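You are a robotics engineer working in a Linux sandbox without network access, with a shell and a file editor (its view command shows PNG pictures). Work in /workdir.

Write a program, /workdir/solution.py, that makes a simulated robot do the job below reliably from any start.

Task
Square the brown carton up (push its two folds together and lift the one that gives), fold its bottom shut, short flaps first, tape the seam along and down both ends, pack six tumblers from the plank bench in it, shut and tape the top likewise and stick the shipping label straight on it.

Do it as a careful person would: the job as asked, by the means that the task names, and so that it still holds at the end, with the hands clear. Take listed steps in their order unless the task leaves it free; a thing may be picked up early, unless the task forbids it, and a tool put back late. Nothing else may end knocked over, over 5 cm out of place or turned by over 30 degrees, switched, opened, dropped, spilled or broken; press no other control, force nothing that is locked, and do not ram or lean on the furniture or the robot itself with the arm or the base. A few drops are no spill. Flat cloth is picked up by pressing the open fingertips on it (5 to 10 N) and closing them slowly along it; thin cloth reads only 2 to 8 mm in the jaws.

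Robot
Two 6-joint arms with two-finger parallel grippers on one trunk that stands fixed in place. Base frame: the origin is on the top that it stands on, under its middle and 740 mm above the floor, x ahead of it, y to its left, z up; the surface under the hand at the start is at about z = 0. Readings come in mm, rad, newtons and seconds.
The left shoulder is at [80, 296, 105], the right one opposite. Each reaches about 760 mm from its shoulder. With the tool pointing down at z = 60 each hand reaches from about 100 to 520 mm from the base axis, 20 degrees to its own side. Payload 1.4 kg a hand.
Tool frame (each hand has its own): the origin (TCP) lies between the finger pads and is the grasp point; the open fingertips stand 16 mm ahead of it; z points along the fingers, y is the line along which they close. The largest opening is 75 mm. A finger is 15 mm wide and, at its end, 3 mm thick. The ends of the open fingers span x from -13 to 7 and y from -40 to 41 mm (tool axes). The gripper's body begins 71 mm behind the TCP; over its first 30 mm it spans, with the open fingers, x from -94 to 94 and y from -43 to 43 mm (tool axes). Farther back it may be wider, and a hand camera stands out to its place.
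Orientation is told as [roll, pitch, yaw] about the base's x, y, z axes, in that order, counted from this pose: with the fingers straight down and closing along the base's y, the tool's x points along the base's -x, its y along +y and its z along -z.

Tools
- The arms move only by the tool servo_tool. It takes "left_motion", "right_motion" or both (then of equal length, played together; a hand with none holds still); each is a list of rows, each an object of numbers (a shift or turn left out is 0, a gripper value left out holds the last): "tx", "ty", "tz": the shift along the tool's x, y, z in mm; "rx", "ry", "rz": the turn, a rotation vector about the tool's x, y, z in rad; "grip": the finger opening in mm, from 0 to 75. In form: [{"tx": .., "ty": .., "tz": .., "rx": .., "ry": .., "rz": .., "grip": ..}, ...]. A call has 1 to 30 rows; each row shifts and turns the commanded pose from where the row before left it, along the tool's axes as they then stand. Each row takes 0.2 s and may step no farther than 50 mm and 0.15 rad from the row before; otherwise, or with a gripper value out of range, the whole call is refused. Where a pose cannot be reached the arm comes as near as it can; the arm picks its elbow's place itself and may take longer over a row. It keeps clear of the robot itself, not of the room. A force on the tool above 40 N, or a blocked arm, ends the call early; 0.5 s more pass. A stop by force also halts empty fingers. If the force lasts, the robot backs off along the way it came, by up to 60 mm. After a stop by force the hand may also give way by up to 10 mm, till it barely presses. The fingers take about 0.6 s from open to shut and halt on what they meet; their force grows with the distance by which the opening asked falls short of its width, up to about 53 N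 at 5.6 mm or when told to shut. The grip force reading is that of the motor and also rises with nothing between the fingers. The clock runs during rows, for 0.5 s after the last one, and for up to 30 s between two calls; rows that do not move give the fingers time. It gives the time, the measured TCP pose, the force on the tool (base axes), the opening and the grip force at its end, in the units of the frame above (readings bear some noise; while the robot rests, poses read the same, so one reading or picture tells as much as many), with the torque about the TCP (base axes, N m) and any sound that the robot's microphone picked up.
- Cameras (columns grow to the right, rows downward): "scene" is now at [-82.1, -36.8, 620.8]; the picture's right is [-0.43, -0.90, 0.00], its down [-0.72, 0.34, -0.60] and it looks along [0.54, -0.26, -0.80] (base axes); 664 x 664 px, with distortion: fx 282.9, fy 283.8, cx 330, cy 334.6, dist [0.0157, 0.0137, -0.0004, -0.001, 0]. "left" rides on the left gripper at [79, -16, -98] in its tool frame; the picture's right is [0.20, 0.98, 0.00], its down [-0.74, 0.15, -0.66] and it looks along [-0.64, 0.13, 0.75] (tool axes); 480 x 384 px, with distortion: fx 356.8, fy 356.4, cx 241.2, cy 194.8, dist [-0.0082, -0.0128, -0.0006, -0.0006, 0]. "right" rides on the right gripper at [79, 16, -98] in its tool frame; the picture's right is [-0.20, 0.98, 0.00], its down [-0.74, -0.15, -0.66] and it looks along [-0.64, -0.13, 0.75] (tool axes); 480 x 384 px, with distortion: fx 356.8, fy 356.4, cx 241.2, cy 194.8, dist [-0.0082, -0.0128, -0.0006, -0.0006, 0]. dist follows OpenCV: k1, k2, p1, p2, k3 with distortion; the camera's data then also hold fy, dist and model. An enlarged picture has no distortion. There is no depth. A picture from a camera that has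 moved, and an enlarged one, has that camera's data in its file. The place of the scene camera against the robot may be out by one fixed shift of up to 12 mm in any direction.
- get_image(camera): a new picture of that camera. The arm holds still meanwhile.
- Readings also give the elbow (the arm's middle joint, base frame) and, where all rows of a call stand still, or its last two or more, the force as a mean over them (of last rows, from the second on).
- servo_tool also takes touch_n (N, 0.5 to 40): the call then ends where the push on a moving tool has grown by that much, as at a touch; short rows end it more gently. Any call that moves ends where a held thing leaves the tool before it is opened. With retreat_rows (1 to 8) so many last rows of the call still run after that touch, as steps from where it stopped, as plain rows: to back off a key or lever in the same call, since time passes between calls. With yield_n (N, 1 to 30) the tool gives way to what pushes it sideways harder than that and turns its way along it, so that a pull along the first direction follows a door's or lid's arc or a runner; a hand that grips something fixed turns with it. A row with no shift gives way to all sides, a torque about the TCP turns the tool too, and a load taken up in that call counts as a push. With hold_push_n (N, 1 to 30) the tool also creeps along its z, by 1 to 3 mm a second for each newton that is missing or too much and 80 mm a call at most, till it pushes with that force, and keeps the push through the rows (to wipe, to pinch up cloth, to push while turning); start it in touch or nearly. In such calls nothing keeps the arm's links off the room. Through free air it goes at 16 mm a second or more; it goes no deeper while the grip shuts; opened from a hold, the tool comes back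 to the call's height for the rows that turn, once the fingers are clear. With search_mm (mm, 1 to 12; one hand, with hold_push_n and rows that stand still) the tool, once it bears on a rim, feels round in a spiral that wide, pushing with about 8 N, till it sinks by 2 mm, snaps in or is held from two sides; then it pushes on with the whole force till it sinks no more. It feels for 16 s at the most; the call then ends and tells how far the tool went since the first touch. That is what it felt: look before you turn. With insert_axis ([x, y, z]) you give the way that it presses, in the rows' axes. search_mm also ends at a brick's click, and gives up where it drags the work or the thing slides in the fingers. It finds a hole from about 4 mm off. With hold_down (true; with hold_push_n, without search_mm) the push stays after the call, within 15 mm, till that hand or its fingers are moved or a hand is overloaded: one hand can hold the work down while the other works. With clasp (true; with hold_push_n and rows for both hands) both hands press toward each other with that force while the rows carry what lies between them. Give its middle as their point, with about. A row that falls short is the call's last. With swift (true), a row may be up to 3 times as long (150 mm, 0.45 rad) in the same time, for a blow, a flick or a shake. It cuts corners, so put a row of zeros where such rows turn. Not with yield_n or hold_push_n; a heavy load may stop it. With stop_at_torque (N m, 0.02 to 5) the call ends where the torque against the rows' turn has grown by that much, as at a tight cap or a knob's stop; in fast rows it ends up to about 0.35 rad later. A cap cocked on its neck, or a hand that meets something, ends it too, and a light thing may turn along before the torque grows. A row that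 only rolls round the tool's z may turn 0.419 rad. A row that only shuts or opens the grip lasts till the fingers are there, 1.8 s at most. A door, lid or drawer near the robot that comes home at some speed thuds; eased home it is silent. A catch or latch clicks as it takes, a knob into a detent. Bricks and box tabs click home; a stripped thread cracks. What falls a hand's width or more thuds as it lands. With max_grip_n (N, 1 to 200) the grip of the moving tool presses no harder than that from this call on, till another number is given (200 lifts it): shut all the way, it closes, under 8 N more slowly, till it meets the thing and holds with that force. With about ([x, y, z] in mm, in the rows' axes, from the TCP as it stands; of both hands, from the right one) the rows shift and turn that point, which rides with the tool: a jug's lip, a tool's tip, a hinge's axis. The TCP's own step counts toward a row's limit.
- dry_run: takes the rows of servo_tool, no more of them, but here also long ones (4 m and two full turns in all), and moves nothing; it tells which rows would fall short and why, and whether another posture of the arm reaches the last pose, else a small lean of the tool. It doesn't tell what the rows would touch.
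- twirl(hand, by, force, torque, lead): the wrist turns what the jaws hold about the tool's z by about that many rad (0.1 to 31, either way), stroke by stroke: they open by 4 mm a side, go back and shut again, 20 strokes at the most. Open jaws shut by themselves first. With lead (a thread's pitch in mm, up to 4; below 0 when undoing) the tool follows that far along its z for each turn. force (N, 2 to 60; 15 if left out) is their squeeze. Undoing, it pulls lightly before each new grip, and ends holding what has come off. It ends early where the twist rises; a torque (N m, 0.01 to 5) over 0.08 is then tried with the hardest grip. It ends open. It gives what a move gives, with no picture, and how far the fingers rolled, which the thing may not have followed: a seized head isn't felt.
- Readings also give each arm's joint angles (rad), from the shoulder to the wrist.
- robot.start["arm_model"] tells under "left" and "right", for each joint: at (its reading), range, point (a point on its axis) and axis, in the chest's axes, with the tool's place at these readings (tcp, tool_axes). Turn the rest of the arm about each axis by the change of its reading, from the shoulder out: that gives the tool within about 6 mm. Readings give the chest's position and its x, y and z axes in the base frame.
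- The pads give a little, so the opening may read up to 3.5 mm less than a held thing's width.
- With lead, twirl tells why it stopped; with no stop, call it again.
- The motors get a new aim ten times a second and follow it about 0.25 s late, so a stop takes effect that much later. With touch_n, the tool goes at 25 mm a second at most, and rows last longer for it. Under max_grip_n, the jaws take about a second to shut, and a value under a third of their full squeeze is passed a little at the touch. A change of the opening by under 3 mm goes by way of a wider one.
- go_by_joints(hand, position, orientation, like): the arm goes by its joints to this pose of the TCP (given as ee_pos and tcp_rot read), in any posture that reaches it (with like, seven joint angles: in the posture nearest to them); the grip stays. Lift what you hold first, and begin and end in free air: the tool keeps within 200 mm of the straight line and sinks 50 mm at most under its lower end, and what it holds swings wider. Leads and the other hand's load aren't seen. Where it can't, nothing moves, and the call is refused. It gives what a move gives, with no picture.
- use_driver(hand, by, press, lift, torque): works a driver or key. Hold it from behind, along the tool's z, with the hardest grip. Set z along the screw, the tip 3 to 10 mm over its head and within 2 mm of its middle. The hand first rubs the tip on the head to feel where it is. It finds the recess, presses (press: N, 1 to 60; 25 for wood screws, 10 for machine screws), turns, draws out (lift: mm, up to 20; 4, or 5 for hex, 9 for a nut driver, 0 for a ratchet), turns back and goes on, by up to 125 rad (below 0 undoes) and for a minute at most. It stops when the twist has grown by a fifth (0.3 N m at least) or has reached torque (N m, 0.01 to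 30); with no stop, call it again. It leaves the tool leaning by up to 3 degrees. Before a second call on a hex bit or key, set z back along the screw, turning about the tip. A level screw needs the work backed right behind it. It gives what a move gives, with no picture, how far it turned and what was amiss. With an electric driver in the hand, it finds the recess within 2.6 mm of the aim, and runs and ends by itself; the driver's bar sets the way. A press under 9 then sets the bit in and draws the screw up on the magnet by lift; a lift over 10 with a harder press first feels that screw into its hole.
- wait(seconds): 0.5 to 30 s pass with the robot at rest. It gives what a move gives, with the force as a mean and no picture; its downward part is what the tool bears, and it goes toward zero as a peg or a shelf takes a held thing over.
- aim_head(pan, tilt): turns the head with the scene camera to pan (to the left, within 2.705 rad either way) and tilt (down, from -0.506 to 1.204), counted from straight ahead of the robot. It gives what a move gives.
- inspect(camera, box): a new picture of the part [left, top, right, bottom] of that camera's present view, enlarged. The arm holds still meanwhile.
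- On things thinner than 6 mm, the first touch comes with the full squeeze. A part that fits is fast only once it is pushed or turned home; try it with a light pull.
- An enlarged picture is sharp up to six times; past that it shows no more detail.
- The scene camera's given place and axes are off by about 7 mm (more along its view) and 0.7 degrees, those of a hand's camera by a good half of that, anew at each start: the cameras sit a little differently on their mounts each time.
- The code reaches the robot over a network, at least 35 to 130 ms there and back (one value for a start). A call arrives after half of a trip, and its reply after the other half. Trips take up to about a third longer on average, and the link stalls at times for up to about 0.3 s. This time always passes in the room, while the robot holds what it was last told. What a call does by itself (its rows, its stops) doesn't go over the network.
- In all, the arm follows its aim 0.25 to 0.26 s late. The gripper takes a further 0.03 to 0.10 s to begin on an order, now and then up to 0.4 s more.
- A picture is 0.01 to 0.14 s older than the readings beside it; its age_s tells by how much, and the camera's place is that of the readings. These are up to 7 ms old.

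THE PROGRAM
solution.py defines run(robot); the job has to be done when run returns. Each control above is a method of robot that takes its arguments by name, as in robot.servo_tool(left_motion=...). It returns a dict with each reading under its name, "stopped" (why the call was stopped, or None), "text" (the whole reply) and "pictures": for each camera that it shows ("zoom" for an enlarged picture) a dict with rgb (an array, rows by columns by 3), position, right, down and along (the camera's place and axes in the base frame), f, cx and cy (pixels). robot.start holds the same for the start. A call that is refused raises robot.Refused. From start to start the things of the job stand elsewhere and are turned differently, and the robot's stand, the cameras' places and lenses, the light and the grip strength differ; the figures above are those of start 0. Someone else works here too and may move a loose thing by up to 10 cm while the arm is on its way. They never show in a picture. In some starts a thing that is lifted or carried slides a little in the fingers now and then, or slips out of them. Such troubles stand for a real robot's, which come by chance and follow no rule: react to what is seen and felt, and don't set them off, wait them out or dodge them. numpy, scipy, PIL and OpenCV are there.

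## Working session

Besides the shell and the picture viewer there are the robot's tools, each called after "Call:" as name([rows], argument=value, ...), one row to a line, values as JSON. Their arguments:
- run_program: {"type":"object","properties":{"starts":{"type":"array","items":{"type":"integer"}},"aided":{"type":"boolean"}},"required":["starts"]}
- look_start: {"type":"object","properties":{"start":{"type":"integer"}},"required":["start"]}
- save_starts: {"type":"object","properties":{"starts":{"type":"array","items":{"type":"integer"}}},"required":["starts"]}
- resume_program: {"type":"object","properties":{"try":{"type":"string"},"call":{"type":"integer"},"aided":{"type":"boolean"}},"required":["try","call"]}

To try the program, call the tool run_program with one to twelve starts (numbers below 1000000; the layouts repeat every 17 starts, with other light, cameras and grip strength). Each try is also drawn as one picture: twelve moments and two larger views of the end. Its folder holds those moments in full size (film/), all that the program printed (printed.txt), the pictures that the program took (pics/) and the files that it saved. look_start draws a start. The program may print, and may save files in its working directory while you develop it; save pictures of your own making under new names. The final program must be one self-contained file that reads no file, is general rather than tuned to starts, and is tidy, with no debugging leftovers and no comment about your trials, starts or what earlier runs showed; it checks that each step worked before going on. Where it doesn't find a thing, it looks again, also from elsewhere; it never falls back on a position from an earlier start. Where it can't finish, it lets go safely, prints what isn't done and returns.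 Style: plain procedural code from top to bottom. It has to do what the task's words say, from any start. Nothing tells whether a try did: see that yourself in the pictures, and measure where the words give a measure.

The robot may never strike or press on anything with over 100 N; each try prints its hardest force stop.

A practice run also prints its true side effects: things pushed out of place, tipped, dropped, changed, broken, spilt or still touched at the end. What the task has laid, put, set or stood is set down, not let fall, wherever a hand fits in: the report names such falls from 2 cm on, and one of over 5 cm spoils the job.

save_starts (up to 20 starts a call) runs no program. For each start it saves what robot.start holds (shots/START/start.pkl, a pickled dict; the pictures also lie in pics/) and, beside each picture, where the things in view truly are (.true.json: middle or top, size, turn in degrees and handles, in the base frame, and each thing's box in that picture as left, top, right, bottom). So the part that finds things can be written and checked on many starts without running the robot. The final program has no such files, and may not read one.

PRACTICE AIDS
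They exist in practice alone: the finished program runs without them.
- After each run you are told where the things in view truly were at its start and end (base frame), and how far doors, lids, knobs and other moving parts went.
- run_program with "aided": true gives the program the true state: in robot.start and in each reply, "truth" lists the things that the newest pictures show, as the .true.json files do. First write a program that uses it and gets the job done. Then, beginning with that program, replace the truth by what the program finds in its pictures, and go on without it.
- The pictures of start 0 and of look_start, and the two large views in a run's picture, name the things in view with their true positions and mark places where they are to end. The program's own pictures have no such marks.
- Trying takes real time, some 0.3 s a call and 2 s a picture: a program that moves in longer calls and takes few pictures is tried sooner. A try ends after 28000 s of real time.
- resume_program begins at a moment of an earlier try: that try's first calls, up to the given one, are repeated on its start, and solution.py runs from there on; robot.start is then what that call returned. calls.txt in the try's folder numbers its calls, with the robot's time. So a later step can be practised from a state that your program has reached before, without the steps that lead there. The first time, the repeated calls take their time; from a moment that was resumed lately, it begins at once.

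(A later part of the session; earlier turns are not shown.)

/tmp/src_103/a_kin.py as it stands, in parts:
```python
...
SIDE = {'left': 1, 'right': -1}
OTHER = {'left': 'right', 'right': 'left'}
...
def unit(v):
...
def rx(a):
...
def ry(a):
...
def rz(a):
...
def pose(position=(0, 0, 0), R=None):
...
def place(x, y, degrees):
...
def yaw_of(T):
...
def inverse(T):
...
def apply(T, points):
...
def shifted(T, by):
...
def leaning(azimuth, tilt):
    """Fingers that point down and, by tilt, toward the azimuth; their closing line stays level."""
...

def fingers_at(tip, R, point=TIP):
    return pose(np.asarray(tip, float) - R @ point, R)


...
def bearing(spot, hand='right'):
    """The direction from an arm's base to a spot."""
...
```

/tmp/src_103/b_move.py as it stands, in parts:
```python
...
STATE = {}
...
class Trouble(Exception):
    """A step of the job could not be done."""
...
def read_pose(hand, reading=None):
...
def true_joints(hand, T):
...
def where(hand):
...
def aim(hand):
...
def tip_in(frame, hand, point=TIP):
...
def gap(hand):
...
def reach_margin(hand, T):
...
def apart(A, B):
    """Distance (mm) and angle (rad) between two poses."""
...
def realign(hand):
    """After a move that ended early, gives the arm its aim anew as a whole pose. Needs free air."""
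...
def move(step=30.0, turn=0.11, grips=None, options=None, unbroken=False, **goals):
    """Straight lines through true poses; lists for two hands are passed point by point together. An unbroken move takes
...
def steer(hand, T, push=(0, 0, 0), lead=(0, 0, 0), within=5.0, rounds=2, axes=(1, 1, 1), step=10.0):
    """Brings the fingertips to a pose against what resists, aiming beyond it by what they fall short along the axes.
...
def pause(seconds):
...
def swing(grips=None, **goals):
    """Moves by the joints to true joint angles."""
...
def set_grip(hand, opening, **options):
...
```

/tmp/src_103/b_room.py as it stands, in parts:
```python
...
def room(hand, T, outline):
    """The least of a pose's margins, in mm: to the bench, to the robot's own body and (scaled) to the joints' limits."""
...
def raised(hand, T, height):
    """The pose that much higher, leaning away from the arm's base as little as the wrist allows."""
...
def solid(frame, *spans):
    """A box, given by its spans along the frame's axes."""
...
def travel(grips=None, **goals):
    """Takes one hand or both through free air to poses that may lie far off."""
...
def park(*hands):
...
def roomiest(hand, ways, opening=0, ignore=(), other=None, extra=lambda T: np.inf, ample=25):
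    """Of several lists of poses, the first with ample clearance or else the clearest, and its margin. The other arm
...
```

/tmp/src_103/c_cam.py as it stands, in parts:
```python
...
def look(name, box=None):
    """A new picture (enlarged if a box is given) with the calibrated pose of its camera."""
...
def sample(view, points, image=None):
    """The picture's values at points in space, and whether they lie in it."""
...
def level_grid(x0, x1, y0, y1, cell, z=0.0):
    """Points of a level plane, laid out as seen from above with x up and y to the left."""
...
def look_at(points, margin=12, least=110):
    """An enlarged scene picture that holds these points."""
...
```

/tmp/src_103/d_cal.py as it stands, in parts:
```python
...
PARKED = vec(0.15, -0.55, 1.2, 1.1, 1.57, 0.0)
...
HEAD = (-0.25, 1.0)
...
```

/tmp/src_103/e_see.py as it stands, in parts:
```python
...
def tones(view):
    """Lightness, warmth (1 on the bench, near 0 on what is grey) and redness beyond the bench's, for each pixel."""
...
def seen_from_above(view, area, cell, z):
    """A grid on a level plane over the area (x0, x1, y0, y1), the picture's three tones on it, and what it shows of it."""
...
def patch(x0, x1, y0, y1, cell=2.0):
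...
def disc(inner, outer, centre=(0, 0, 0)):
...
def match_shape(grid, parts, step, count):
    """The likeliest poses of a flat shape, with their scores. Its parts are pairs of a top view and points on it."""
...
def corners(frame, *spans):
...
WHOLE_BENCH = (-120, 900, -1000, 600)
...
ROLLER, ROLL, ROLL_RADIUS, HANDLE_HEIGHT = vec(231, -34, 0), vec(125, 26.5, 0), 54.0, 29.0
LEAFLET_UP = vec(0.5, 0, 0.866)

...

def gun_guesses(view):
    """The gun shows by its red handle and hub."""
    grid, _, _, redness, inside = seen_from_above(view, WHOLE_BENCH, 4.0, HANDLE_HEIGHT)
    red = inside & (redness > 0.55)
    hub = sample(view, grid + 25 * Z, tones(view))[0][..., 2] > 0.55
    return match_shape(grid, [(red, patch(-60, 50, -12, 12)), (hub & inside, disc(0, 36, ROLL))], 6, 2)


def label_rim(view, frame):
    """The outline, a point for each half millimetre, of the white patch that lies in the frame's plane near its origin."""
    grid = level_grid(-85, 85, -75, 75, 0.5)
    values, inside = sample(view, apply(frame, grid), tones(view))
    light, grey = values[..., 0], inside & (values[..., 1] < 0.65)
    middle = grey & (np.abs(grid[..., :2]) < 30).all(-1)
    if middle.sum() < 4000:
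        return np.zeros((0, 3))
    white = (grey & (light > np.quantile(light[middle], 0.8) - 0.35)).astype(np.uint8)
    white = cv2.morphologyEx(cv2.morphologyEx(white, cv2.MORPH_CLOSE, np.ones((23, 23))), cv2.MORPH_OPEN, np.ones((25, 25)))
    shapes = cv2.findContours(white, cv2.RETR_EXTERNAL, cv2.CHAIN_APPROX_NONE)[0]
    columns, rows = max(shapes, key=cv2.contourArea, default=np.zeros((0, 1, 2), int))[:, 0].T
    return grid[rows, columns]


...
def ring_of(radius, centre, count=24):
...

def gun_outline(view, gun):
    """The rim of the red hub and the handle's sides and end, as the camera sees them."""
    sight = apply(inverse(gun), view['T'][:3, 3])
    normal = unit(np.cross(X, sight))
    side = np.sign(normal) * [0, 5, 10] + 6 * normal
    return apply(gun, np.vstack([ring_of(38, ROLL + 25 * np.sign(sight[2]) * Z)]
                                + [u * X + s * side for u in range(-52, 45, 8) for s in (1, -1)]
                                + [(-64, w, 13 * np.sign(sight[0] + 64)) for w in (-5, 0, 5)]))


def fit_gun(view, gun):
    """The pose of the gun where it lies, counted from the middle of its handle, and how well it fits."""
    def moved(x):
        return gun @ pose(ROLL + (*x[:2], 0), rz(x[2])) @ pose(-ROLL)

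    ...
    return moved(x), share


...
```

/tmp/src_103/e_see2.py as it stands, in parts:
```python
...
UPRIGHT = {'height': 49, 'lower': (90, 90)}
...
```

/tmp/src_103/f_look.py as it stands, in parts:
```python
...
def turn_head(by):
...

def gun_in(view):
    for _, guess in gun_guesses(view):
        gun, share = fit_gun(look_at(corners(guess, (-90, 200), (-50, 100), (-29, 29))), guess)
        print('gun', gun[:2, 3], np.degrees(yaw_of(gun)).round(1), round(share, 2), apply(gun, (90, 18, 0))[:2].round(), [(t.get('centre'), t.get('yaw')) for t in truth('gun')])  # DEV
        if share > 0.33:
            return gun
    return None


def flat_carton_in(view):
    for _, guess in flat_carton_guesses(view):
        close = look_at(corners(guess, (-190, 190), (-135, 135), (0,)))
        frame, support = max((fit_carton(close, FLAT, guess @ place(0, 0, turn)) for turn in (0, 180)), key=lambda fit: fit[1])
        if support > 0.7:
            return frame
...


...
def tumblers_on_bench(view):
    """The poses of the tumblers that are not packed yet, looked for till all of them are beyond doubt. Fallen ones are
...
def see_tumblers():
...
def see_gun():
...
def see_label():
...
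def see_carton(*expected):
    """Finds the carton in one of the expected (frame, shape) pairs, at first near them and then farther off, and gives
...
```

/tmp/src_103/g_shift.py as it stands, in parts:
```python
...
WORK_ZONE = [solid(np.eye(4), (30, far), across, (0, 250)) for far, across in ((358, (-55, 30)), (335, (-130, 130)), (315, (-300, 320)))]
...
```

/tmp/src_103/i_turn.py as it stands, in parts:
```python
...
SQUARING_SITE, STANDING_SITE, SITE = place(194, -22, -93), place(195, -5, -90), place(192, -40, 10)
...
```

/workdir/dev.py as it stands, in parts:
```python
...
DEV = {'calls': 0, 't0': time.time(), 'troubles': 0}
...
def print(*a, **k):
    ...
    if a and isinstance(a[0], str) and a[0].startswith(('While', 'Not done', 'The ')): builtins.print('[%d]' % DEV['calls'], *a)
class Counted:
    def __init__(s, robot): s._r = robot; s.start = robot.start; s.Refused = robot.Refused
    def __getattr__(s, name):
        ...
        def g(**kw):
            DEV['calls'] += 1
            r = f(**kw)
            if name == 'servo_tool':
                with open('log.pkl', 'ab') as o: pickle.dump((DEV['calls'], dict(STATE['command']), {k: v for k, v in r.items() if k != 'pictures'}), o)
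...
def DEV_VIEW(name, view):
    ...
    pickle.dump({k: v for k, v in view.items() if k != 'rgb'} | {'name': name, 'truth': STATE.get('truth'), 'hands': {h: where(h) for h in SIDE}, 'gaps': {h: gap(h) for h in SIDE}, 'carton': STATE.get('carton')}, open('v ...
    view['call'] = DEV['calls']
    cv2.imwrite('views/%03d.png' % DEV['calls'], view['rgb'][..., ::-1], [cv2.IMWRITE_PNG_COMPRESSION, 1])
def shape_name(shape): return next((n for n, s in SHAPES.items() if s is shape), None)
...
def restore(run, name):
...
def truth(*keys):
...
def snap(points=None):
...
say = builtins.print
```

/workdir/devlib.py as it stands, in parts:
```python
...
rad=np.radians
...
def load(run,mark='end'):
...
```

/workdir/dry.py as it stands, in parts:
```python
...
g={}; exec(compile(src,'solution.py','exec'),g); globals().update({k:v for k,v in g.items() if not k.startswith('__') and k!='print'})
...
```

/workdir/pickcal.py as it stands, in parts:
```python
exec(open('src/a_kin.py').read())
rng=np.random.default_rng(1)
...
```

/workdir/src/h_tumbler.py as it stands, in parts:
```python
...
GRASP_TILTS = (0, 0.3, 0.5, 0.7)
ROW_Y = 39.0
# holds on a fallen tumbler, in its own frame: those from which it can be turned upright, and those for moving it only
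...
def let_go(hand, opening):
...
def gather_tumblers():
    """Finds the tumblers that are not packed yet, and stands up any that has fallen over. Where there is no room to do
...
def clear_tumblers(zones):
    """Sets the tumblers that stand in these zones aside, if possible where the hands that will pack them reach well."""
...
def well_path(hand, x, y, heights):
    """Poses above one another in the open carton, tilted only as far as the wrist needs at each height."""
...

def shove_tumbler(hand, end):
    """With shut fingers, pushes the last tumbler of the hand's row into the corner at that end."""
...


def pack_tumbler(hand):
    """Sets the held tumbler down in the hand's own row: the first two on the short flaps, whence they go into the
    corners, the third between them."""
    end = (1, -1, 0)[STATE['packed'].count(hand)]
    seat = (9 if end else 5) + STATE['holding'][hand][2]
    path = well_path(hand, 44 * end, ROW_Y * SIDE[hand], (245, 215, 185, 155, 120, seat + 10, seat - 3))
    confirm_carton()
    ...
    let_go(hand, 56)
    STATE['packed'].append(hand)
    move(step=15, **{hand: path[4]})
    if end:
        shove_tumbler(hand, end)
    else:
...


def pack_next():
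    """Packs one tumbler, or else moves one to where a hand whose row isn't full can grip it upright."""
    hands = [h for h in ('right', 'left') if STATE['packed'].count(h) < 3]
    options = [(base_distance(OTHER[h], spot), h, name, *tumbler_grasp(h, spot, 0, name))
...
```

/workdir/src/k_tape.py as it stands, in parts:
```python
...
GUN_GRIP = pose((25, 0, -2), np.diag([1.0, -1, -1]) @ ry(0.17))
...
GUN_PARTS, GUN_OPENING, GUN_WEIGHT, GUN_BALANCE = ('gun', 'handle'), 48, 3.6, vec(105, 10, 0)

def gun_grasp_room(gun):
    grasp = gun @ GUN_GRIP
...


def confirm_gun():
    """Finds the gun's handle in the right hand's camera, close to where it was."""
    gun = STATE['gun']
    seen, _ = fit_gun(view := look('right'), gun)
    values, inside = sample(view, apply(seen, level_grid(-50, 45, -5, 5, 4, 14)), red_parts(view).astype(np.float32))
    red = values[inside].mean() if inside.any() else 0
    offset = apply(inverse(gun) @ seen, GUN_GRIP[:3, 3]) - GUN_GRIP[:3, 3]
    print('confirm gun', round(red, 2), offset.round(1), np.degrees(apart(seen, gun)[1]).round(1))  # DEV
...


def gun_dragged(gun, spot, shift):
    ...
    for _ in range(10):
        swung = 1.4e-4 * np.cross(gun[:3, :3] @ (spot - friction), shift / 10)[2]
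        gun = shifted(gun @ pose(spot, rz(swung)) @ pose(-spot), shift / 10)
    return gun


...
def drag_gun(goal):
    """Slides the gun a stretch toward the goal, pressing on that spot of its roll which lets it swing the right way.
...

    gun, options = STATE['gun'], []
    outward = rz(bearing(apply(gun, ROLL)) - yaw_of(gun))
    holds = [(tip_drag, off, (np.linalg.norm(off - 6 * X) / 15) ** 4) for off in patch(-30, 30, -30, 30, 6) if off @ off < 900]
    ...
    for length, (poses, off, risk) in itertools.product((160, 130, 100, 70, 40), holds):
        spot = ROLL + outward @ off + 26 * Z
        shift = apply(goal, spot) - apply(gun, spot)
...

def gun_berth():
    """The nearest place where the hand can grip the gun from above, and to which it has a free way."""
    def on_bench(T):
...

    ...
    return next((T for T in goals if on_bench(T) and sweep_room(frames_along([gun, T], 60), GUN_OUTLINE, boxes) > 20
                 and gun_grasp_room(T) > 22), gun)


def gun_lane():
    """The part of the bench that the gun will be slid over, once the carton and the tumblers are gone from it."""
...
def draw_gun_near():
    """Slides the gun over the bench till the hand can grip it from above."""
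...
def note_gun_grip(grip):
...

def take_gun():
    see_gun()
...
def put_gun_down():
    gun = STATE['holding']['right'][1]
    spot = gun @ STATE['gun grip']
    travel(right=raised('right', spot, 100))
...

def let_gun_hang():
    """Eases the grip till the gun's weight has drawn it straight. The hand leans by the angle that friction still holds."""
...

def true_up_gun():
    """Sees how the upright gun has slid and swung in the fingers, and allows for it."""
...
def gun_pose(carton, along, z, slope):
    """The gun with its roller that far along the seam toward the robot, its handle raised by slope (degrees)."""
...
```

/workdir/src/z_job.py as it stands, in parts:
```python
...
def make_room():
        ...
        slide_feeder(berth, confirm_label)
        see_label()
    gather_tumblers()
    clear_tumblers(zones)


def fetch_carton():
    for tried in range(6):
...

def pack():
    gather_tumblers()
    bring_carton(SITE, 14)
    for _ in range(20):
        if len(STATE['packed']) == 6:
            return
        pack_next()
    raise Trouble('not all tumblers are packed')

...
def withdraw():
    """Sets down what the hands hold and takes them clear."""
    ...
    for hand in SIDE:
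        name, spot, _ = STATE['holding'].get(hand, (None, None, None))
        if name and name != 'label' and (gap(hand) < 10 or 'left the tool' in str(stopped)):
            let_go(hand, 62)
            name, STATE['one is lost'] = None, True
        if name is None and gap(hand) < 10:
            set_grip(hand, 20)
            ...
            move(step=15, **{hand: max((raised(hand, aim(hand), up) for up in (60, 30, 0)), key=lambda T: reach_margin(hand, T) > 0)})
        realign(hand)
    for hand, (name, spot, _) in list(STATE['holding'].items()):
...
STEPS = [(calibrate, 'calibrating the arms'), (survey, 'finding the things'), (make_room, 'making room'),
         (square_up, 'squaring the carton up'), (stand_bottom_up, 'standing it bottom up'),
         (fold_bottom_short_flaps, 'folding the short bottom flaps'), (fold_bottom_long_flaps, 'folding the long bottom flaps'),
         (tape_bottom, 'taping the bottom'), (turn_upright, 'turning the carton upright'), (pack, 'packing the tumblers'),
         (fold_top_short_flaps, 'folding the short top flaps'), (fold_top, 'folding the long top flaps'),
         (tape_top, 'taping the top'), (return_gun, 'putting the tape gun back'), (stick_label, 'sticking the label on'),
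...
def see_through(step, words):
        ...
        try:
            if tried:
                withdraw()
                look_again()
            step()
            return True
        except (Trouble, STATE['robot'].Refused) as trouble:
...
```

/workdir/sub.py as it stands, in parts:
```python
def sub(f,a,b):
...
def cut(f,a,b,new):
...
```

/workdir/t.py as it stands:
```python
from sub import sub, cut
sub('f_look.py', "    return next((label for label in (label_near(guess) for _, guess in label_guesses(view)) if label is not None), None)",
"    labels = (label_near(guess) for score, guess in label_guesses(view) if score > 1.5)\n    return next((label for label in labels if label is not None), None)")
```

View /workdir/v/a.png

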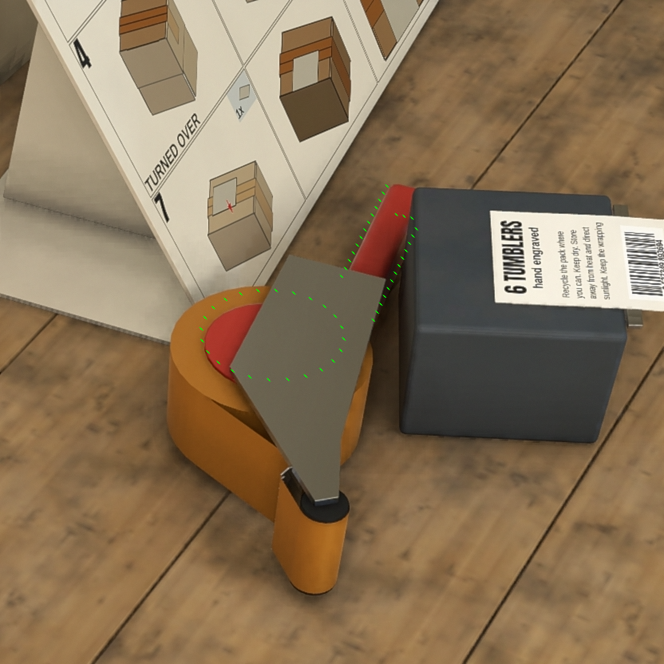

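```bash
cd /workdir && python3 - <<'E'
from sub import sub, cut
sub('e_see.py',"LEAFLET_UP = ","FLIPPED = pose((0, 0, -8), ry(-0.055) @ rx(3.1))  # how the gun lies upside down, on the knob of its hub\nLEAFLET_UP = ")
cut('e_see.py','def gun_guesses','def label_rim','''def gun_guesses(view, flipped):
    """The gun shows by its red handle and hub; upside down, by its handle, its orange roll and the grey plate on that."""
    grid, _, _, redness, inside = seen_from_above(view, WHOLE_BENCH, 4.0, HANDLE_HEIGHT)
    handle, above = (inside & (redness > 0.55), patch(-60, 50, -12, 12)), sample(view, grid + 25 * Z, tones(view))[0]
    if not flipped:
        return match_shape(grid, [handle, (inside & (above[..., 2] > 0.55), disc(0, 36, ROLL))], 6, 2)
    roll = disc(0, ROLL_RADIUS, ROLL * [1, -1, 1])
    parts = [handle, (inside & (above[..., 1] > 1.35), roll[roll[:, 1] < -42]), (inside & (above[..., 1] < 0.7), patch(55, 170, -25, 18))]
    return [(score, guess @ FLIPPED) for score, guess in match_shape(grid, parts, 6, 1)]


''')
cut('e_see.py','def gun_outline','def fit_gun','''def gun_outline(view, gun):
    """The rim of the red hub, where the plate doesn't hide it, and the handle's sides and end, as the camera sees them."""
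    sight = apply(inverse(gun), view['T'][:3, 3])
    normal, face = unit(np.cross(X, sight)), np.sign(sight[2])
    side, hub = np.sign(normal) * [0, 5, 10] + 6 * normal, ring_of(38, ROLL + 25 * face * Z)
    return apply(gun, np.vstack([hub[(face > 0) | (hub[:, 1] > 40)]]
                                + [u * X + s * side for u in range(-52, 45, 8) for s in (1, -1)]
                                + [(-64, w, 13 * face * np.sign(sight[0] + 64)) for w in (-5, 0, 5)]))


''')
sub('e_see.py',"        return gun @ pose(ROLL + (*x[:2], 0), rz(x[2])) @ pose(-ROLL)","        return shifted(swung(gun, ROLL, x[2]), (*x[:2], 0))")
sub('a_kin.py',"def fingers_at(",'''def swung(T, point, angle):
    """The pose turned about the upright through one of its points."""
    return fingers_at(apply(T, point), rz(angle) @ T[:3, :3], point)


def fingers_at(''')
cut('f_look.py','def gun_in','def flat_carton_in','''def gun_in(view):
    """Once it has been dropped, the gun may lie on either side."""
    best = (0.33, None)
    for _, guess in gun_guesses(view, False) + (gun_guesses(view, True) if STATE.get('gun dropped') else []):
        gun, share = fit_gun(look_at(corners(guess, (-90, 200), (-50, 100), (-29, 29))), guess)
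        print('gun', gun[:2, 3], np.degrees(yaw_of(gun)).round(1), round(gun[2, 2]), round(share, 2), apply(gun, (90, 18, 0))[:2].round(), [(t.get('centre'), t.get('yaw'), t.get('tilt'), t.get('handles')) for t in view['truth'] or [] if 'gun' in t['name']])  # DEV
        best = max(best, (share, gun), key=lambda fit: fit[0])
        if share > (0.65 if STATE.get('gun dropped') else 0.33):
            break
    return best[1]


''')
cut('k_tape.py','def gun_grasp_room','def confirm_gun','''def gun_hold(gun, reversed_):
    """The roomiest grip on a gun that lies on either side, with its roll under the hand's camera or the other way round:
    the margin, and the hand's pose in the gun's frame."""
    spot, tilts = (-5 * X, (0.5, 0.75, 1.0)) if reversed_ else (15 * X, (0.1, -0.17, 0.35, -0.5))
    poses = (pose((*apply(gun, spot)[:2], 25), leaning(yaw_of(gun) + np.pi * (not reversed_), tilt)) for tilt in tilts)
    margin, way = roomiest('right', ([T, raised('right', T, 100)] for T in poses), GUN_OPENING, GUN_PARTS)
    return margin, inverse(gun) @ way[0]


def gun_grasp_room(gun, anyhow=False):
    if anyhow:
        return max(gun_hold(gun, reversed_)[0] for reversed_ in (True, False))
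    grasp = gun @ GUN_GRIP
    return roomiest('right', [[grasp, raised('right', grasp, 100)]], GUN_OPENING, GUN_PARTS)[0]


''')
sub('k_tape.py',"apply(seen, level_grid(-50, 45, -5, 5, 4, 14))","apply(seen, level_grid(-50, 45, -5, 5, 4)) + 14 * Z")
cut('k_tape.py',"        swung = 1.4e-4","    return gun\n","""        gun = shifted(swung(gun, spot, 1.4e-4 * np.cross(gun[:3, :3] @ (spot - friction), shift / 10)[2]), shift / 10)
""")
sub('k_tape.py',"    outward = rz(bearing(apply(gun, ROLL)) - yaw_of(gun))","    outward = gun[:3, :3].T @ rz(bearing(apply(gun, ROLL)))")
sub('k_tape.py',"spot = ROLL + outward @ off + 26 * Z","spot = ROLL + outward @ (off + 26 * Z)")
sub('k_tape.py',"""    gun = STATE['gun']
    if gun_grasp_room(gun) > 17:
        return gun
    boxes = [box for name, box in STATE['solids'].items() if name not in GUN_PARTS] + WORK_ZONE
    goals = (shifted(gun, shift) @ place(0, 0, turn) for turn in (0, -15, 15, -30, 30) for shift in patch(-480, 60, -150, 480, 30))""","""    gun, anyhow = STATE['gun'], STATE.get('gun dropped')
    if gun_grasp_room(gun, anyhow) > 17:
        return gun
    boxes = [box for name, box in STATE['solids'].items() if name not in GUN_PARTS] + WORK_ZONE * (not anyhow)
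    goals = (shifted(swung(gun, 0 * X, turn), shift) for turn in np.radians([0, -15, 15, -30, 30]) for shift in patch(-480, 60, -150, 480, 30))""")
sub('k_tape.py',"and gun_grasp_room(T) > 22), gun)","and gun_grasp_room(T, anyhow) > 22), gun)")
cut('k_tape.py',"def gun_berth","    gun, anyhow = ",'''def on_bench(gun):
    grid, free = STATE['wood']
    return (apart(gun, STATE['homes']['gun'])[0] < 45 and apart(gun, STATE['homes']['gun'])[1] < 0.6
            or free.ravel()[np.linalg.norm(grid - apply(gun, 60 * X), axis=2).argmin()] > 60)


def gun_berth():
    """The nearest place where the hand can grip the gun from above, and to which it has a free way."""
''')
E
cat > t5.py <<'E'
from devlib import *
for m in sorted(glob.glob('/workdir/runs/103*/mark_tape_bottom.pkl')):
    load(m.split('/')[-2],'tape_bottom'); g=STATE['gun']
    print(m.split('/')[-2],g[:2,3].round(),round(np.degrees(yaw_of(g))),round(gun_grasp_room(g)))
    for sh in ((0,0),(60,0),(120,0),(-60,60)):
        print('    ',sh,[(t,[round(gun_hold(shifted(swung(g,0*X,rad(t)),(*sh,0))@FLIPPED,r)[0]) for r in (True,False)]) for t in (-30,-15,0,15,30)])
E
python3 t5.py; sed -n '/^def swung/,+3p;/^def shifted/,+3p;/^def yaw_of/,+3p;/^def bearing/,+4p' src/a_kin.py
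```

```text
103_start153 [ 433. -566.] 54 25
     (0, 0) [(-30, [25, 25]), (-15, [25, 25]), (0, [25, 25]), (15, [16, 25]), (30, [-55, 25])]
     (60, 0) [(-30, [25, 19]), (-15, [25, 25]), (0, [19, 25]), (15, [-68, 25]), (30, [-127, 25])]
     (120, 0) [(-30, [25, -35]), (-15, [25, 25]), (0, [-140, -121]), (15, [-215, -149]), (30, [-282, -102])]
     (-60, 60) [(-30, [25, 25]), (-15, [25, 25]), (0, [25, 25]), (15, [19, 25]), (30, [-52, 25])]
103_start154 [ 171. -448.] 5 25
     (0, 0) [(-30, [-19, -45]), (-15, [17, 7]), (0, [25, 25]), (15, [25, 25]), (30, [25, 25])]
     (60, 0) [(-30, [-2, -93]), (-15, [20, -53]), (0, [25, 25]), (15, [25, 25]), (30, [25, 25])]
     (120, 0) [(-30, [25, -120]), (-15, [25, -83]), (0, [25, -48]), (15, [25, 25]), (30, [25, 25])]
     (-60, 60) [(-30, [-49, -61]), (-15, [-43, -39]), (0, [-38, -35]), (15, [-45, -25]), (30, [-49, -29])]
103_start155 [  90. -528.] 16 25
     (0, 0) [(-30, [25, 25]), (-15, [25, 25]), (0, [24, 25]), (15, [-44, 25]), (30, [-68, 25])]
     (60, 0) [(-30, [25, 25]), (-15, [25, 25]), (0, [25, 25]), (15, [25, 25]), (30, [-45, 25])]
     (120, 0) [(-30, [25, -37]), (-15, [25, 25]), (0, [25, 25]), (15, [25, 25]), (30, [21, 25])]
     (-60, 60) [(-30, [25, 25]), (-15, [-32, 25]), (0, [-54, 25]), (15, [-76, 25]), (30, [-96, 24])]
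103_start156 [ 389. -572.] 52 23
     (0, 0) [(-30, [25, 25]), (-15, [25, 25]), (0, [25, 25]), (15, [-30, 25]), (30, [-56, 25])]
     (60, 0) [(-30, [25, 25]), (-15, [25, 25]), (0, [25, 25]), (15, [16, 25]), (30, [-53, 25])]
     (120, 0) [(-30, [25, -31]), (-15, [25, 25]), (0, [17, 25]), (15, [-80, 22]), (30, [-140, 25])]
     (-60, 60) [(-30, [25, 25]), (-15, [25, 25]), (0, [25, 25]), (15, [-31, 25]), (30, [-55, 25])]
103_start159 [ 423. -551.] 42 25
     (0, 0) [(-30, [25, -44]), (-15, [25, 25]), (0, [25, 25]), (15, [25, 25]), (30, [17, 25])]
     (60, 0) [(-30, [25, -55]), (-15, [25, 21]), (0, [25, 25]), (15, [23, 25]), (30, [-59, 25])]
     (120, 0) [(-30, [25, -63]), (-15, [25, -33]), (0, [25, 25]), (15, [-121, -108]), (30, [-191, -107])]
     (-60, 60) [(-30, [25, -43]), (-15, [25, 25]), (0, [25, 25]), (15, [25, 25]), (30, [19, 25])]
103_start160 [ 406. -605.] 63 25
     (0, 0) [(-30, [25, 25]), (-15, [24, 25]), (0, [-34, 25]), (15, [-63, 25]), (30, [-79, 25])]
     (60, 0) [(-30, [25, 25]), (-15, [-33, 21]), (0, [-88, 21]), (15, [-149, 25]), (30, [-201, 25])]
     (120, 0) [(-30, [25, 25]), (-15, [-145, -128]), (0, [-227, -171]), (15, [-295, -124]), (30, [-355, -82])]
     (-60, 60) [(-30, [25, 25]), (-15, [25, 25]), (0, [23, 25]), (15, [-48, 25]), (30, [-72, 25])]
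103_start162 [ 111. -473.] -2 25
     (0, 0) [(-30, [11, -4]), (-15, [25, 18]), (0, [25, 25]), (15, [24, 25]), (30, [-40, 25])]
     (60, 0) [(-30, [-15, -55]), (-15, [17, 14]), (0, [25, 25]), (15, [25, 25]), (30, [24, 25])]
     (120, 0) [(-30, [0, -100]), (-15, [21, -60]), (0, [25, 22]), (15, [25, 25]), (30, [25, 25])]
     (-60, 60) [(-30, [-35, -26]), (-15, [-42, -17]), (0, [-47, -19]), (15, [-64, -21]), (30, [-84, -14])]
103_start163 [ 126. -499.] -8 25
     (0, 0) [(-30, [14, -33]), (-15, [25, 25]), (0, [25, 25]), (15, [25, 25]), (30, [22, 25])]
     (60, 0) [(-30, [10, -77]), (-15, [25, -39]), (0, [25, 25]), (15, [25, 25]), (30, [25, 25])]
     (120, 0) [(-30, [25, -111]), (-15, [25, -74]), (0, [25, -38]), (15, [25, 25]), (30, [25, 25])]
     (-60, 60) [(-30, [-6, -16]), (-15, [0, 2]), (0, [10, 12]), (15, [-40, 11]), (30, [-58, 17])]
103_start165 [ 415. -633.] 32 25
     (0, 0) [(-30, [25, -46]), (-15, [25, 25]), (0, [25, 25]), (15, [21, 25]), (30, [-62, 25])]
     (60, 0) [(-30, [25, -57]), (-15, [25, 18]), (0, [25, 25]), (15, [-86, -74]), (30, [-153, -57])]
     (120, 0) [(-30, [25, -66]), (-15, [25, -36]), (0, [-31, -74]), (15, [-213, -194]), (30, [-290, -217])]
     (-60, 60) [(-30, [25, -42]), (-15, [25, 25]), (0, [25, 25]), (15, [25, 25]), (30, [18, 25])]
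103_start167 [ 424. -583.] 50 25
     (0, 0) [(-30, [25, 21]), (-15, [25, 25]), (0, [25, 25]), (15, [-31, 25]), (30, [-57, 25])]
     (60, 0) [(-30, [25, -35]), (-15, [25, 25]), (0, [15, 23]), (15, [-83, 22]), (30, [-144, 25])]
     (120, 0) [(-30, [25, -45]), (-15, [25, 25]), (0, [-143, -125]), (15, [-225, -171]), (30, [-294, -123])]
     (-60, 60) [(-30, [25, 24]), (-15, [25, 25]), (0, [25, 25]), (15, [24, 25]), (30, [-47, 25])]
103_start169 [ 394. -561.] 64 25
     (0, 0) [(-30, [25, 25]), (-15, [25, 25]), (0, [22, 25]), (15, [-50, 25]), (30, [-74, 25])]
     (60, 0) [(-30, [25, 25]), (-15, [25, 25]), (0, [19, 25]), (15, [-53, 24]), (30, [-76, 25])]
     (120, 0) [(-30, [25, 25]), (-15, [23, 24]), (0, [-89, -49]), (15, [-153, 25]), (30, [-209, 25])]
     (-60, 60) [(-30, [25, 25]), (-15, [25, 25]), (0, [22, 25]), (15, [-48, 25]), (30, [-73, 25])]
def yaw_of(T):
    return np.arctan2(T[1, 0], T[0, 0])


def shifted(T, by):
    return pose(T[:3, 3] + by, T[:3, :3])


def swung(T, point, angle):
    """The pose turned about the upright through one of its points."""
    return fingers_at(apply(T, point), rz(angle) @ T[:3, :3], point)

def bearing(spot, hand='right'):
    """The direction from an arm's base to a spot."""
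    return np.arctan2(spot[1] - 300 * SIDE[hand], spot[0] - 60)
```

```bash
cd /workdir && python3 - <<'E'
from sub import sub, cut
cut('k_tape.py','def take_gun','    spot = gun @ STATE','''def lift_gun(grip):
    travel({'right': GUN_OPENING}, right=raised('right', STATE['gun'] @ grip, 80))
    gun = confirm_gun()
    grasp = gun @ grip
    move(step=15, right=shifted(grasp, 30 * Z))
    steer('right', grasp, within=2.5)
    if not 17 < set_grip('right', 0, max_grip_n=200) < 27:
        set_grip('right', GUN_OPENING)
        raise Trouble('the fingers have missed the tape gun')
    held = inverse(gun) @ where('right')
    STATE['holding']['right'] = ('gun', None, None)
    note_gun_grip(pose(held[:3, 3] * [1, 0, 1], grip[:3, :3] @ ry(np.arcsin(grip[:3, 0] @ held[:3, 2]))))
    for part in GUN_PARTS:
        del STATE['solids'][part]
    move(step=15, right=[shifted(grasp, 30 * Z), raised('right', grasp, 100)])


def take_gun():
    see_gun()
    draw_gun_near()
    STATE.setdefault('gun berth', STATE['gun'])
    lift_gun(GUN_GRIP)


def resting_gun():
    """How the held gun is to lie at its berth: as it first did, or else turned so that the hand has room."""
    def margin(gun):
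        grasp = gun @ STATE['gun grip']
        return min(roomiest('right', [[grasp, raised('right', grasp, 100)]], GUN_OPENING)[0],
                   gun_hold(gun, True)[0] if flipped else gun_grasp_room(gun), 18)

    berth, flipped = STATE['gun berth'], STATE['gun grip'][2, 2] > 0
    if not STATE.get('gun dropped'):
        return berth
    return max((berth @ place(along, 0, turn) @ (FLIPPED if flipped else np.eye(4))
                for along in (0, 50, -50) for turn in (0, -15, 15, -30)), key=margin)


def put_gun_down():
    gun = resting_gun()
''')
cut('k_tape.py','def let_gun_hang','def true_up_gun','''def let_gun_hang(first, last):
    """Eases the grip till the gun swings down by its weight, and takes the hand from one pose to another meanwhile."""
    move(right=first)
    for force in (28, 18, 12):
        set_grip('right', 0, max_grip_n=force)
        pause(1)
    snap(corners(where('right'), (-300, 300), (-50, 50), (-100, 300)))  # DEV
    move(turn=0.06, right=last)
    set_grip('right', 0, max_grip_n=200)
    snap(corners(where('right'), (-300, 300), (-50, 50), (-100, 300)))  # DEV


def turn_gun_over():
    """Lets the gun swing round the fingertips, from the one side of the hand to the other."""
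    ways = ([pose(rz(azimuth) @ (330, 0, 350) + (60, -300, 0), leaning(azimuth, tilt)) for tilt in (0.9, 1.3, 1.72)]
            for azimuth in (-0.8, -1.1, -0.5, -1.4))
    way = roomiest('right', ways, ample=60)[1]
    travel(right=way[0])
    let_gun_hang(way[0], way[-1])
    note_gun_grip(shifted(GUN_GRIP, -35 * X))


def recover_gun():
    """Brings a dropped gun to lie right side up where it can be gripped. Each round slides it nearer, or carries it to its
    berth by whatever grip has room."""
    see_gun()
    if len(STATE['packed']) < 6:
        gather_tumblers()
        if gun_grasp_room(STATE['gun'], True) < 10:
            clear_tumblers(WORK_ZONE + gun_lane() + [solid(STATE[where_], (-130, 250), (-60, 90), (-99, 99)) for where_ in ('gun', 'gun berth')])
    for _ in range(10):
        gun = STATE['gun']
        flipped = gun[2, 2] < 0
        if not flipped and gun_grasp_room(gun) > 10:
            STATE['gun dropped'] = False
            return
        margin, grip = max((gun_hold(gun, reversed_) for reversed_ in (flipped, not flipped)), key=lambda hold: min(hold[0], 10))
        print('recover gun', flipped, round(margin), grip[0, [0, 2]].round(1))  # DEV
        if margin > 3:
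            lift_gun(grip)
            if flipped and grip[0, 0] < 0:
                turn_gun_over()
            put_gun_down()
            see_gun()
        elif not drag_gun(gun_berth()):
            break
    raise Trouble('the dropped tape gun cannot be taken up again')


''')
sub('k_tape.py',"""        if tried:
            let_gun_hang()
""","""        if tried:
            upright = aim('right')
            let_gun_hang(*[upright @ pose(R=ry(-0.45))] * 2)  # the angle that friction still holds
            move(right=upright)
""")
sub('k_tape.py',"[solid(STATE[where_], (-130, 250), (-60, 90), (-99, 99)) for where_ in ('gun', 'gun berth')]","[solid(STATE[key], (-130, 250), (-60, 90), (-99, 99)) for key in ('gun', 'gun berth')]")
sub('z_job.py',"""            name, STATE['one is lost'] = None, True
""","""            STATE['gun dropped' if name == 'gun' else 'one is lost'] = True
            if name != 'gun' and STATE['shape'] is UPRIGHT and (np.abs(tip_in(STATE['carton'], hand)[:2]) < (135, 105)).all():
                STATE['lost over carton'] = hand
            name = None
""")
sub('z_job.py',"""            see_label()


STEPS""","""            see_label()
        if STATE.get('gun dropped'):
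            recover_gun()


STEPS""")
sub('z_job.py',"""def pack():
""","""def pack():
    if hand := STATE.pop('lost over carton', None):
        tumblers_on_bench(turn_head(0))
        if STATE['one is lost']:  # it is not on the bench, so it has fallen in
            travel({hand: 0}, **{hand: well_path(hand, 0, ROW_Y * SIDE[hand], (245,))[0]})
            move(step=20, **{hand: well_path(hand, 0, ROW_Y * SIDE[hand], (215, 185, 155, 120))})
            close_up_row(hand)
""")
cut('h_tumbler.py','def shove_tumbler','def pack_tumbler','''def row_end(hand):
    """The end of the hand's row where its next tumbler belongs; 0 for the middle."""
    return (1, -1, 0)[STATE['packed'].count(hand)]


def close_up_row(hand):
    """Counts the newest tumbler of the hand's row, pushes it into its corner with shut fingers and leaves the carton."""
    end, y = row_end(hand), ROW_Y * SIDE[hand]
    STATE['packed'].append(hand)
    if end:
        set_grip(hand, 0, max_grip_n=200)
        move(step=15, **{hand: well_path(hand, -14 * end, y, (120, 56))})
        steer(hand, well_path(hand, 46 * end, y, (56,))[0], within=3, step=6, axes=(1, 1, 0))
        print('   shoved', tip_in(STATE['carton'], hand).round())  # DEV
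    move(step=20, **{hand: well_path(hand, 25 * end, y, (70 if end else 120, 120, 155, 185, 215, 245))})
    park(hand)
    see_carton()


''')
sub('h_tumbler.py',"    end = (1, -1, 0)[STATE['packed'].count(hand)]\n    seat","    end = row_end(hand)\n    seat")
cut('h_tumbler.py',"    STATE['packed'].append(hand)\n    move(step=15, **{hand: path[4]})","\n\ndef pack_next","    move(step=15, **{hand: path[4]})\n    close_up_row(hand)\n")
sub('h_tumbler.py',"        pack_tumbler(hand)\n        park(hand)\n        see_carton()\n","        pack_tumbler(hand)\n")
sub('z_job.py',"if name != 'gun' and STATE['shape'] is UPRIGHT and (np.abs(tip_in(STATE['carton'], hand)[:2]) < (135, 105)).all():\n                STATE['lost over carton'] = hand",
"if STATE['shape'] is UPRIGHT and (np.abs(tip_in(STATE['carton'], hand)[:2]) < (135, 105)).all():\n                STATE['lost over carton'] = hand if STATE['packed'].count(hand) < 3 else OTHER[hand]")
E
grep -n "'truth'" src/*.py | cut -c1-140; sed -n '/^def look(/,/^def look_at/p' src/c_cam.py; grep -n "def calibrate" -A30 src/d_cal.py | cut -c1-150
```

```text
src/c_cam.py:25:    STATE['truth'] = reading.get('truth')  # DEV
src/f_look.py:89:        print('gun', gun[:2, 3], np.degrees(yaw_of(gun)).round(1), round(gun[2, 2]), round(share, 2), apply(gun, (90, 18, 0
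def look(name, box=None):
    """A new picture (enlarged if a box is given) with the calibrated pose of its camera."""
    if box is None:
        reading = STATE['robot'].get_image(camera=name)
    else:
        reading = STATE['robot'].inspect(camera=name, box=[float(b) for b in box])
    view = camera_from(reading['pictures'][name if box is None else 'zoom']) | {'name': name}
    if name == 'scene':
        view['T'] = view['T'] @ STATE['scene_fix']
    else:
        view['in_tool'] = inverse(read_pose(name)) @ view['T'] @ STATE['mount'][name]
        view['T'] = where(name) @ view['in_tool']
    STATE['truth'] = reading.get('truth')  # DEV
    DEV_VIEW(name, view)  # DEV
    return view


def project(view, points):
    c = apply(inverse(view['T']), points)
    x, y = c[..., 0] / np.maximum(c[..., 2], 1e-3), c[..., 1] / np.maximum(c[..., 2], 1e-3)
    k1, k2, p1, p2, k3 = view['dist']
    if view['dist'].any():
        x, y = np.clip(x, -3, 3), np.clip(y, -3, 3)
        r2 = np.minimum(x * x + y * y, 3.5)
        g = 1 + r2 * (k1 + r2 * (k2 + r2 * k3))
        x, y = x * g + 2 * p1 * x * y + p2 * (r2 + 2 * x * x), y * g + p1 * (r2 + 2 * y * y) + 2 * p2 * x * y
    K = view['K']
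    return np.stack([K[0, 0] * x + K[0, 2], K[1, 1] * y + K[1, 2]], -1)


def camera_rays(view, pixels):
    flat = cv2.undistortPoints(np.asarray(pixels, float).reshape(-1, 1, 2), view['K'], view['dist']).reshape(-1, 2)
    return np.column_stack([flat, np.ones(len(flat))])


def hit_level(T, rays, z=0.0):
    d = rays @ T[:3, :3].T
    return T[:3, 3] + d * ((z - T[2, 3]) / np.minimum(d[:, 2], -1e-6))[:, None]


def on_level(view, pixels, z=0.0):
    return hit_level(view['T'], camera_rays(view, pixels), z)


def sample(view, points, image=None):
    """The picture's values at points in space, and whether they lie in it."""
    image = view['rgb'] if image is None else image
    uv = project(view, points).astype(np.float32)
    inside = (uv >= 0).all(-1) & (uv[..., 0] <= image.shape[1] - 1) & (uv[..., 1] <= image.shape[0] - 1)
    return cv2.remap(image, uv[..., 0], uv[..., 1], cv2.INTER_LINEAR, borderMode=cv2.BORDER_REPLICATE), inside


def level_grid(x0, x1, y0, y1, cell, z=0.0):
    """Points of a level plane, laid out as seen from above with x up and y to the left."""
    xs, ys = np.meshgrid(np.arange(x1, x0, -cell), np.arange(y1, y0, -cell), indexing='ij')
    return np.stack([xs, ys, np.full(xs.shape, float(z))], -1)


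def look_at(points, margin=12, least=110):
17:def calibrated_poses(x, scene_T, hand_views):
18-    """The cameras' poses for a guess x of all errors, each in units of its usual size."""
19-    fix = {'scene_fix': pose(9 * x[:3], turn_matrix(0.01 * x[3:6])), 'offset': {}, 'shift': {}, 'mount': {},
20-           'sag': 0.003 * np.r_[0, 0.55 + 0.5 * x[6], 0.6 + 0.7 * x[7], 1.0 + 2 * x[8], 0, 0]}
21-    for hand, own in (('left', x[9:24]), ('right', x[24:39])):
22-        fix['offset'][hand] = own[:6] * [0.02, 0.02, 0.025, 0.06, 0.04, 0.04]
23-        fix['mount'][hand] = pose(3 * own[6:9], turn_matrix(0.006 * own[9:12]))
24-        fix['shift'][hand] = 6 * own[12:] + (fk(hand, HOME) - fk(hand, HOME + fix['offset'][hand]))[:3, 3]
25-    poses = []
26-    for view in hand_views:
27-        hand = view['hand']
28-        tool = fk(hand, view['q'] + fix['offset'][hand] + fix['sag'] * view['load'])
29-        poses.append(shifted(tool, fix['shift'][hand]) @ view['in_tool'] @ fix['mount'][hand])
30-    return fix, scene_T @ fix['scene_fix'], poses
31-
32-
33-def calibration_errors(x, scene_T, hand_views):
34-    _, scene, poses = calibrated_poses(x, scene_T, hand_views)
35-    errors = []
36-    for view, T in zip(hand_views, poses):
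37-        seen = apply(inverse(T), hit_level(scene, view['scene_rays']))
38-        errors.append((seen[:, :2] / seen[:, 2:] - view['rays'][:, :2] / view['rays'][:, 2:]).ravel() * 350)
39-    return np.concatenate(errors)
40-
41-
42-def solve_calibration(tiles, hand_views):
43-    scene_T, x = tiles[0]['T'], np.zeros(39)
44-    grid = level_grid(40, 580, -350, 330, 1.0)
45-    for within, scales in ((110, (10, 2)), (6, (1.5,))):
46-        _, scene, poses = calibrated_poses(x, scene_T, hand_views)
47-        places, descriptors = [], []
--
75:def calibrate():
76-    """Finds the joints' offsets and the cameras' true places from the bench's grain, seen by all cameras."""
77-    swing(left=PARKED, right=PARKED)
78-    STATE['robot'].aim_head(pan=HEAD[0], tilt=HEAD[1])
79-    overview = STATE['overview'] = look('scene')
80-    tiles = [look_at(level_grid(x0 - 15, x1 + 15, y0 - 15, y1 + 15, 10)) for x0, x1, y0, y1 in BENCH_TILES]
81-    hand_views = []
82-    for hand in SIDE:
83-        for goal in CALIBRATION_POSES:
84-            swing(**{hand: goal})
85-            q = ik(hand, read_pose(hand))[0]
86-            hand_views.append(look(hand) | {'hand': hand, 'q': q, 'load': gravity_load(hand, q)})
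87-        swing(**{hand: PARKED})
88-    STATE.update(solve_calibration(tiles, hand_views))
89-    overview['T'] = overview['T'] @ STATE['scene_fix']
90-    STATE['bench hue'] = {name: bench_hue([v for v in [overview] + hand_views if v['name'] == name]) for name in ('scene', *SIDE)}
```

```bash
cd /workdir && python3 - <<'E'
from sub import sub, cut
sub('h_tumbler.py',"    move(step=15, **{hand: path[4]})\n    close_up_row(hand)\n","    close_up_row(hand)\n")
sub('h_tumbler.py',"    STATE['packed'].append(hand)\n    if end:","    STATE['packed'].append(hand)\n    move(step=15, **{hand: well_path(hand, 44 * end, y, (120,))})\n    if end:")
sub('h_tumbler.py',"(70 if end else 120, 120, 155, 185, 215, 245))})","(70,) * abs(end) + WELL)})")
sub('h_tumbler.py',"(245, 215, 185, 155, 120, seat + 10, seat - 3))","(*WELL[::-1], seat + 10, seat - 3))")
sub('h_tumbler.py',"ROW_Y = 39.0","ROW_Y, WELL = 39.0, (120, 155, 185, 215, 245)")
sub('z_job.py',"""            travel({hand: 0}, **{hand: well_path(hand, 0, ROW_Y * SIDE[hand], (245,))[0]})
            move(step=20, **{hand: well_path(hand, 0, ROW_Y * SIDE[hand], (215, 185, 155, 120))})
""","""            path = well_path(hand, 0, ROW_Y * SIDE[hand], WELL[::-1])
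            travel({hand: 10}, **{hand: path[0]})
            move(step=20, **{hand: path})
""")
cut('z_job.py',"        name, spot, _ = STATE['holding'].get","        realign(hand)","""        name = STATE['holding'].get(hand, (None,))[0]
        x, y, z = tip_in(STATE['carton'], hand, 0 * Z) if STATE.get('shape') is UPRIGHT else [np.inf] * 3
        if name and name != 'label' and (gap(hand) < 10 or 'left the tool' in str(stopped)):
            let_go(hand, 56)
            STATE['gun dropped' if name == 'gun' else 'one is lost'] = True
            if abs(x) < 135 and abs(y) < 105:
                STATE['lost over carton'] = hand if STATE['packed'].count(hand) < 3 else OTHER[hand]
        if name is None and gap(hand) < 10:
            set_grip(hand, 20)
        STATE['command'][hand] = read_pose(hand)
        STATE['astray'].add(hand)
        if abs(x) < 100 and abs(y) < 70 and z < 200:
            move(step=15, **{hand: well_path(hand, x, y, [height for height in WELL if height > z])})
        elif np.abs(true_joints(hand, aim(hand)) - PARKED).max() > 0.2:
            move(step=15, **{hand: max((raised(hand, aim(hand), up) for up in (60, 30, 0)), key=lambda T: reach_margin(hand, T) > 0)})
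""")
sub('f_look.py',"for t in view['truth'] or [] if","for t in view.get('truth') or [] if")
s=open('dev.py').read()
s=s.replace("            r = f(**kw)\n","            lost = name == 'servo_tool' and fake_slip(kw)\n            r = f(**kw)\n            if lost: r = dict(r, stopped='emulated: the held thing left the tool')\n")
s=s.replace("class Counted:","""def fake_slip(kw):
    for h in SIDE:
        held = STATE['holding'].get(h)
        if not held or held[0] == 'label': DEV.pop('left to go' + h, None); continue
        if 'left to go' + h not in DEV: DEV['left to go' + h] = DEV.get('slip', lambda n: 1e9)(held[0])
        for k, row in enumerate(kw.get(h + '_motion') or []):
            DEV['left to go' + h] -= np.linalg.norm([row['tx'], row['ty'], row['tz']])
            if DEV['left to go' + h] < 0:
                DEV['left to go' + h] = 1e9; row['grip'] = 56.0
                for m in ('left_motion', 'right_motion'):
                    if m in kw: kw[m] = kw[m][:k + 1]
                return True
class Counted:""")
s=s.replace("    view['call'] = DEV['calls']\n","    view['call'] = DEV['calls']; view['truth'] = STATE.get('truth')\n")
s+='''def same_start(robot, marks, name):
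    """takes over what an earlier run on this start had found"""
    for run in marks:
        first = pickle.load(open('/workdir/runs/%s/start.pkl' % run, 'rb'))
        if np.abs(np.subtract(first, robot.start['pictures']['scene']['f'])) < 1e-3:
            keep = {k: STATE[k] for k in ('command', 'reading')}; restore(run, name); STATE.update(keep); DEV['calls'] = 0
            swing(left=PARKED, right=PARKED); STATE['robot'].aim_head(pan=HEAD[0], tilt=HEAD[1]); return int(run.split('start')[1])
'''
open('dev.py','w').write(s)
E
python3 - <<'E'
import glob,pickle,json,os
runs=['103_start154','103_start155','103_start162','103_start163','102_start128','102_start138','102_start146','100_start120','100_start121','100_start129']
for r in runs:
    d='/workdir/runs/'+r
    if not os.path.exists(d): print('no',r); continue
    v=pickle.load(open(sorted(glob.glob(d+'/views/*.pkl'))[0],'rb')); print(r,v['name'],v['K'][0,0]); pickle.dump(v['K'][0,0],open(d+'/start.pkl','wb'))
E
cat > e_gun.py <<'E'
def experiment(robot):
    n = same_start(robot, [f.split('/')[-2] for f in glob.glob('/workdir/runs/1*/start.pkl')], 'survey')
    rng = np.random.default_rng(n); see_tumblers(); STATE['packed'] = ['left'] * 6
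    if n % 2:
        STATE['gun berth'] = STATE['gun']; STATE['gun dropped'] = True
        lift_gun(gun_hold(STATE['gun'], True)[1]); turn_gun_over()
        note_gun_grip(pose(R=rx(np.pi)) @ STATE['gun grip']); put_gun_down()
        recover_gun(); say('flip recovered', DEV['calls'])
    while time.time() - DEV['t0'] < 260:
        DEV['slip'] = lambda name: rng.uniform(150, 520)
        try:
            take_gun(); travel(right=gun_pose(SITE, -130, 170, 88))
        except Trouble as e:
            if 'emulated' not in str(e): raise
        DEV['slip'] = lambda name: 1e9
        withdraw(); look('scene'); say(DEV['calls'], [(t['centre'], t['yaw'], t['tilt']) for t in truth('gun')])
        recover_gun(); say('recovered', DEV['calls'])
E
HIDE='^(carry|palm|   |drag|gun goal|gun from|relocate|clasp|label|long|route)' ./dd 202 207; python3 build.py e_gun.py
```

```text
103_start154 scene 274.7
103_start155 scene 336.5
103_start162 scene 274.0
103_start163 scene 271.4
102_start128 scene 314.5
102_start138 scene 273.8
102_start146 scene 263.1
100_start120 scene 236.6
100_start121 scene 240.2
100_start129 scene 320.6
##### 202
berth 12.9 [40.  0.]
slide feeder 12.9
== make_room cpu 2 sim 122 
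== square_up cpu 0 sim 74 
== stand_bottom_up cpu 0 sim 25 
== fold_bottom_short_flaps cpu 0 sim 17 travel.l.carton=1 travel.r.carton=3
turn by flap 43.5 right
== fold_bottom_long_flaps cpu 0 sim 31 
TROUBLE tape_bottom the fingers have missed the tape gun ['tape_bottom', 'tape_shut', 'take_gun', 'lift_gun']
{('lift_gun', 'right', 'handle'): -11}
##### 207
== make_room cpu 1 sim 99 
== square_up cpu 0 sim 99 
== stand_bottom_up cpu 0 sim 26 
== fold_bottom_short_flaps cpu 0 sim 17 travel.l.carton=1 travel.r.carton=3
turn by flap 37.1 right
== fold_bottom_long_flaps cpu 0 sim 31 travel.r.carton=-9
TROUBLE tape_bottom the fingers have missed the tape gun ['tape_bottom', 'tape_shut', 'take_gun', 'lift_gun']
{('lift_gun', 'right', 'handle'): -11}
```

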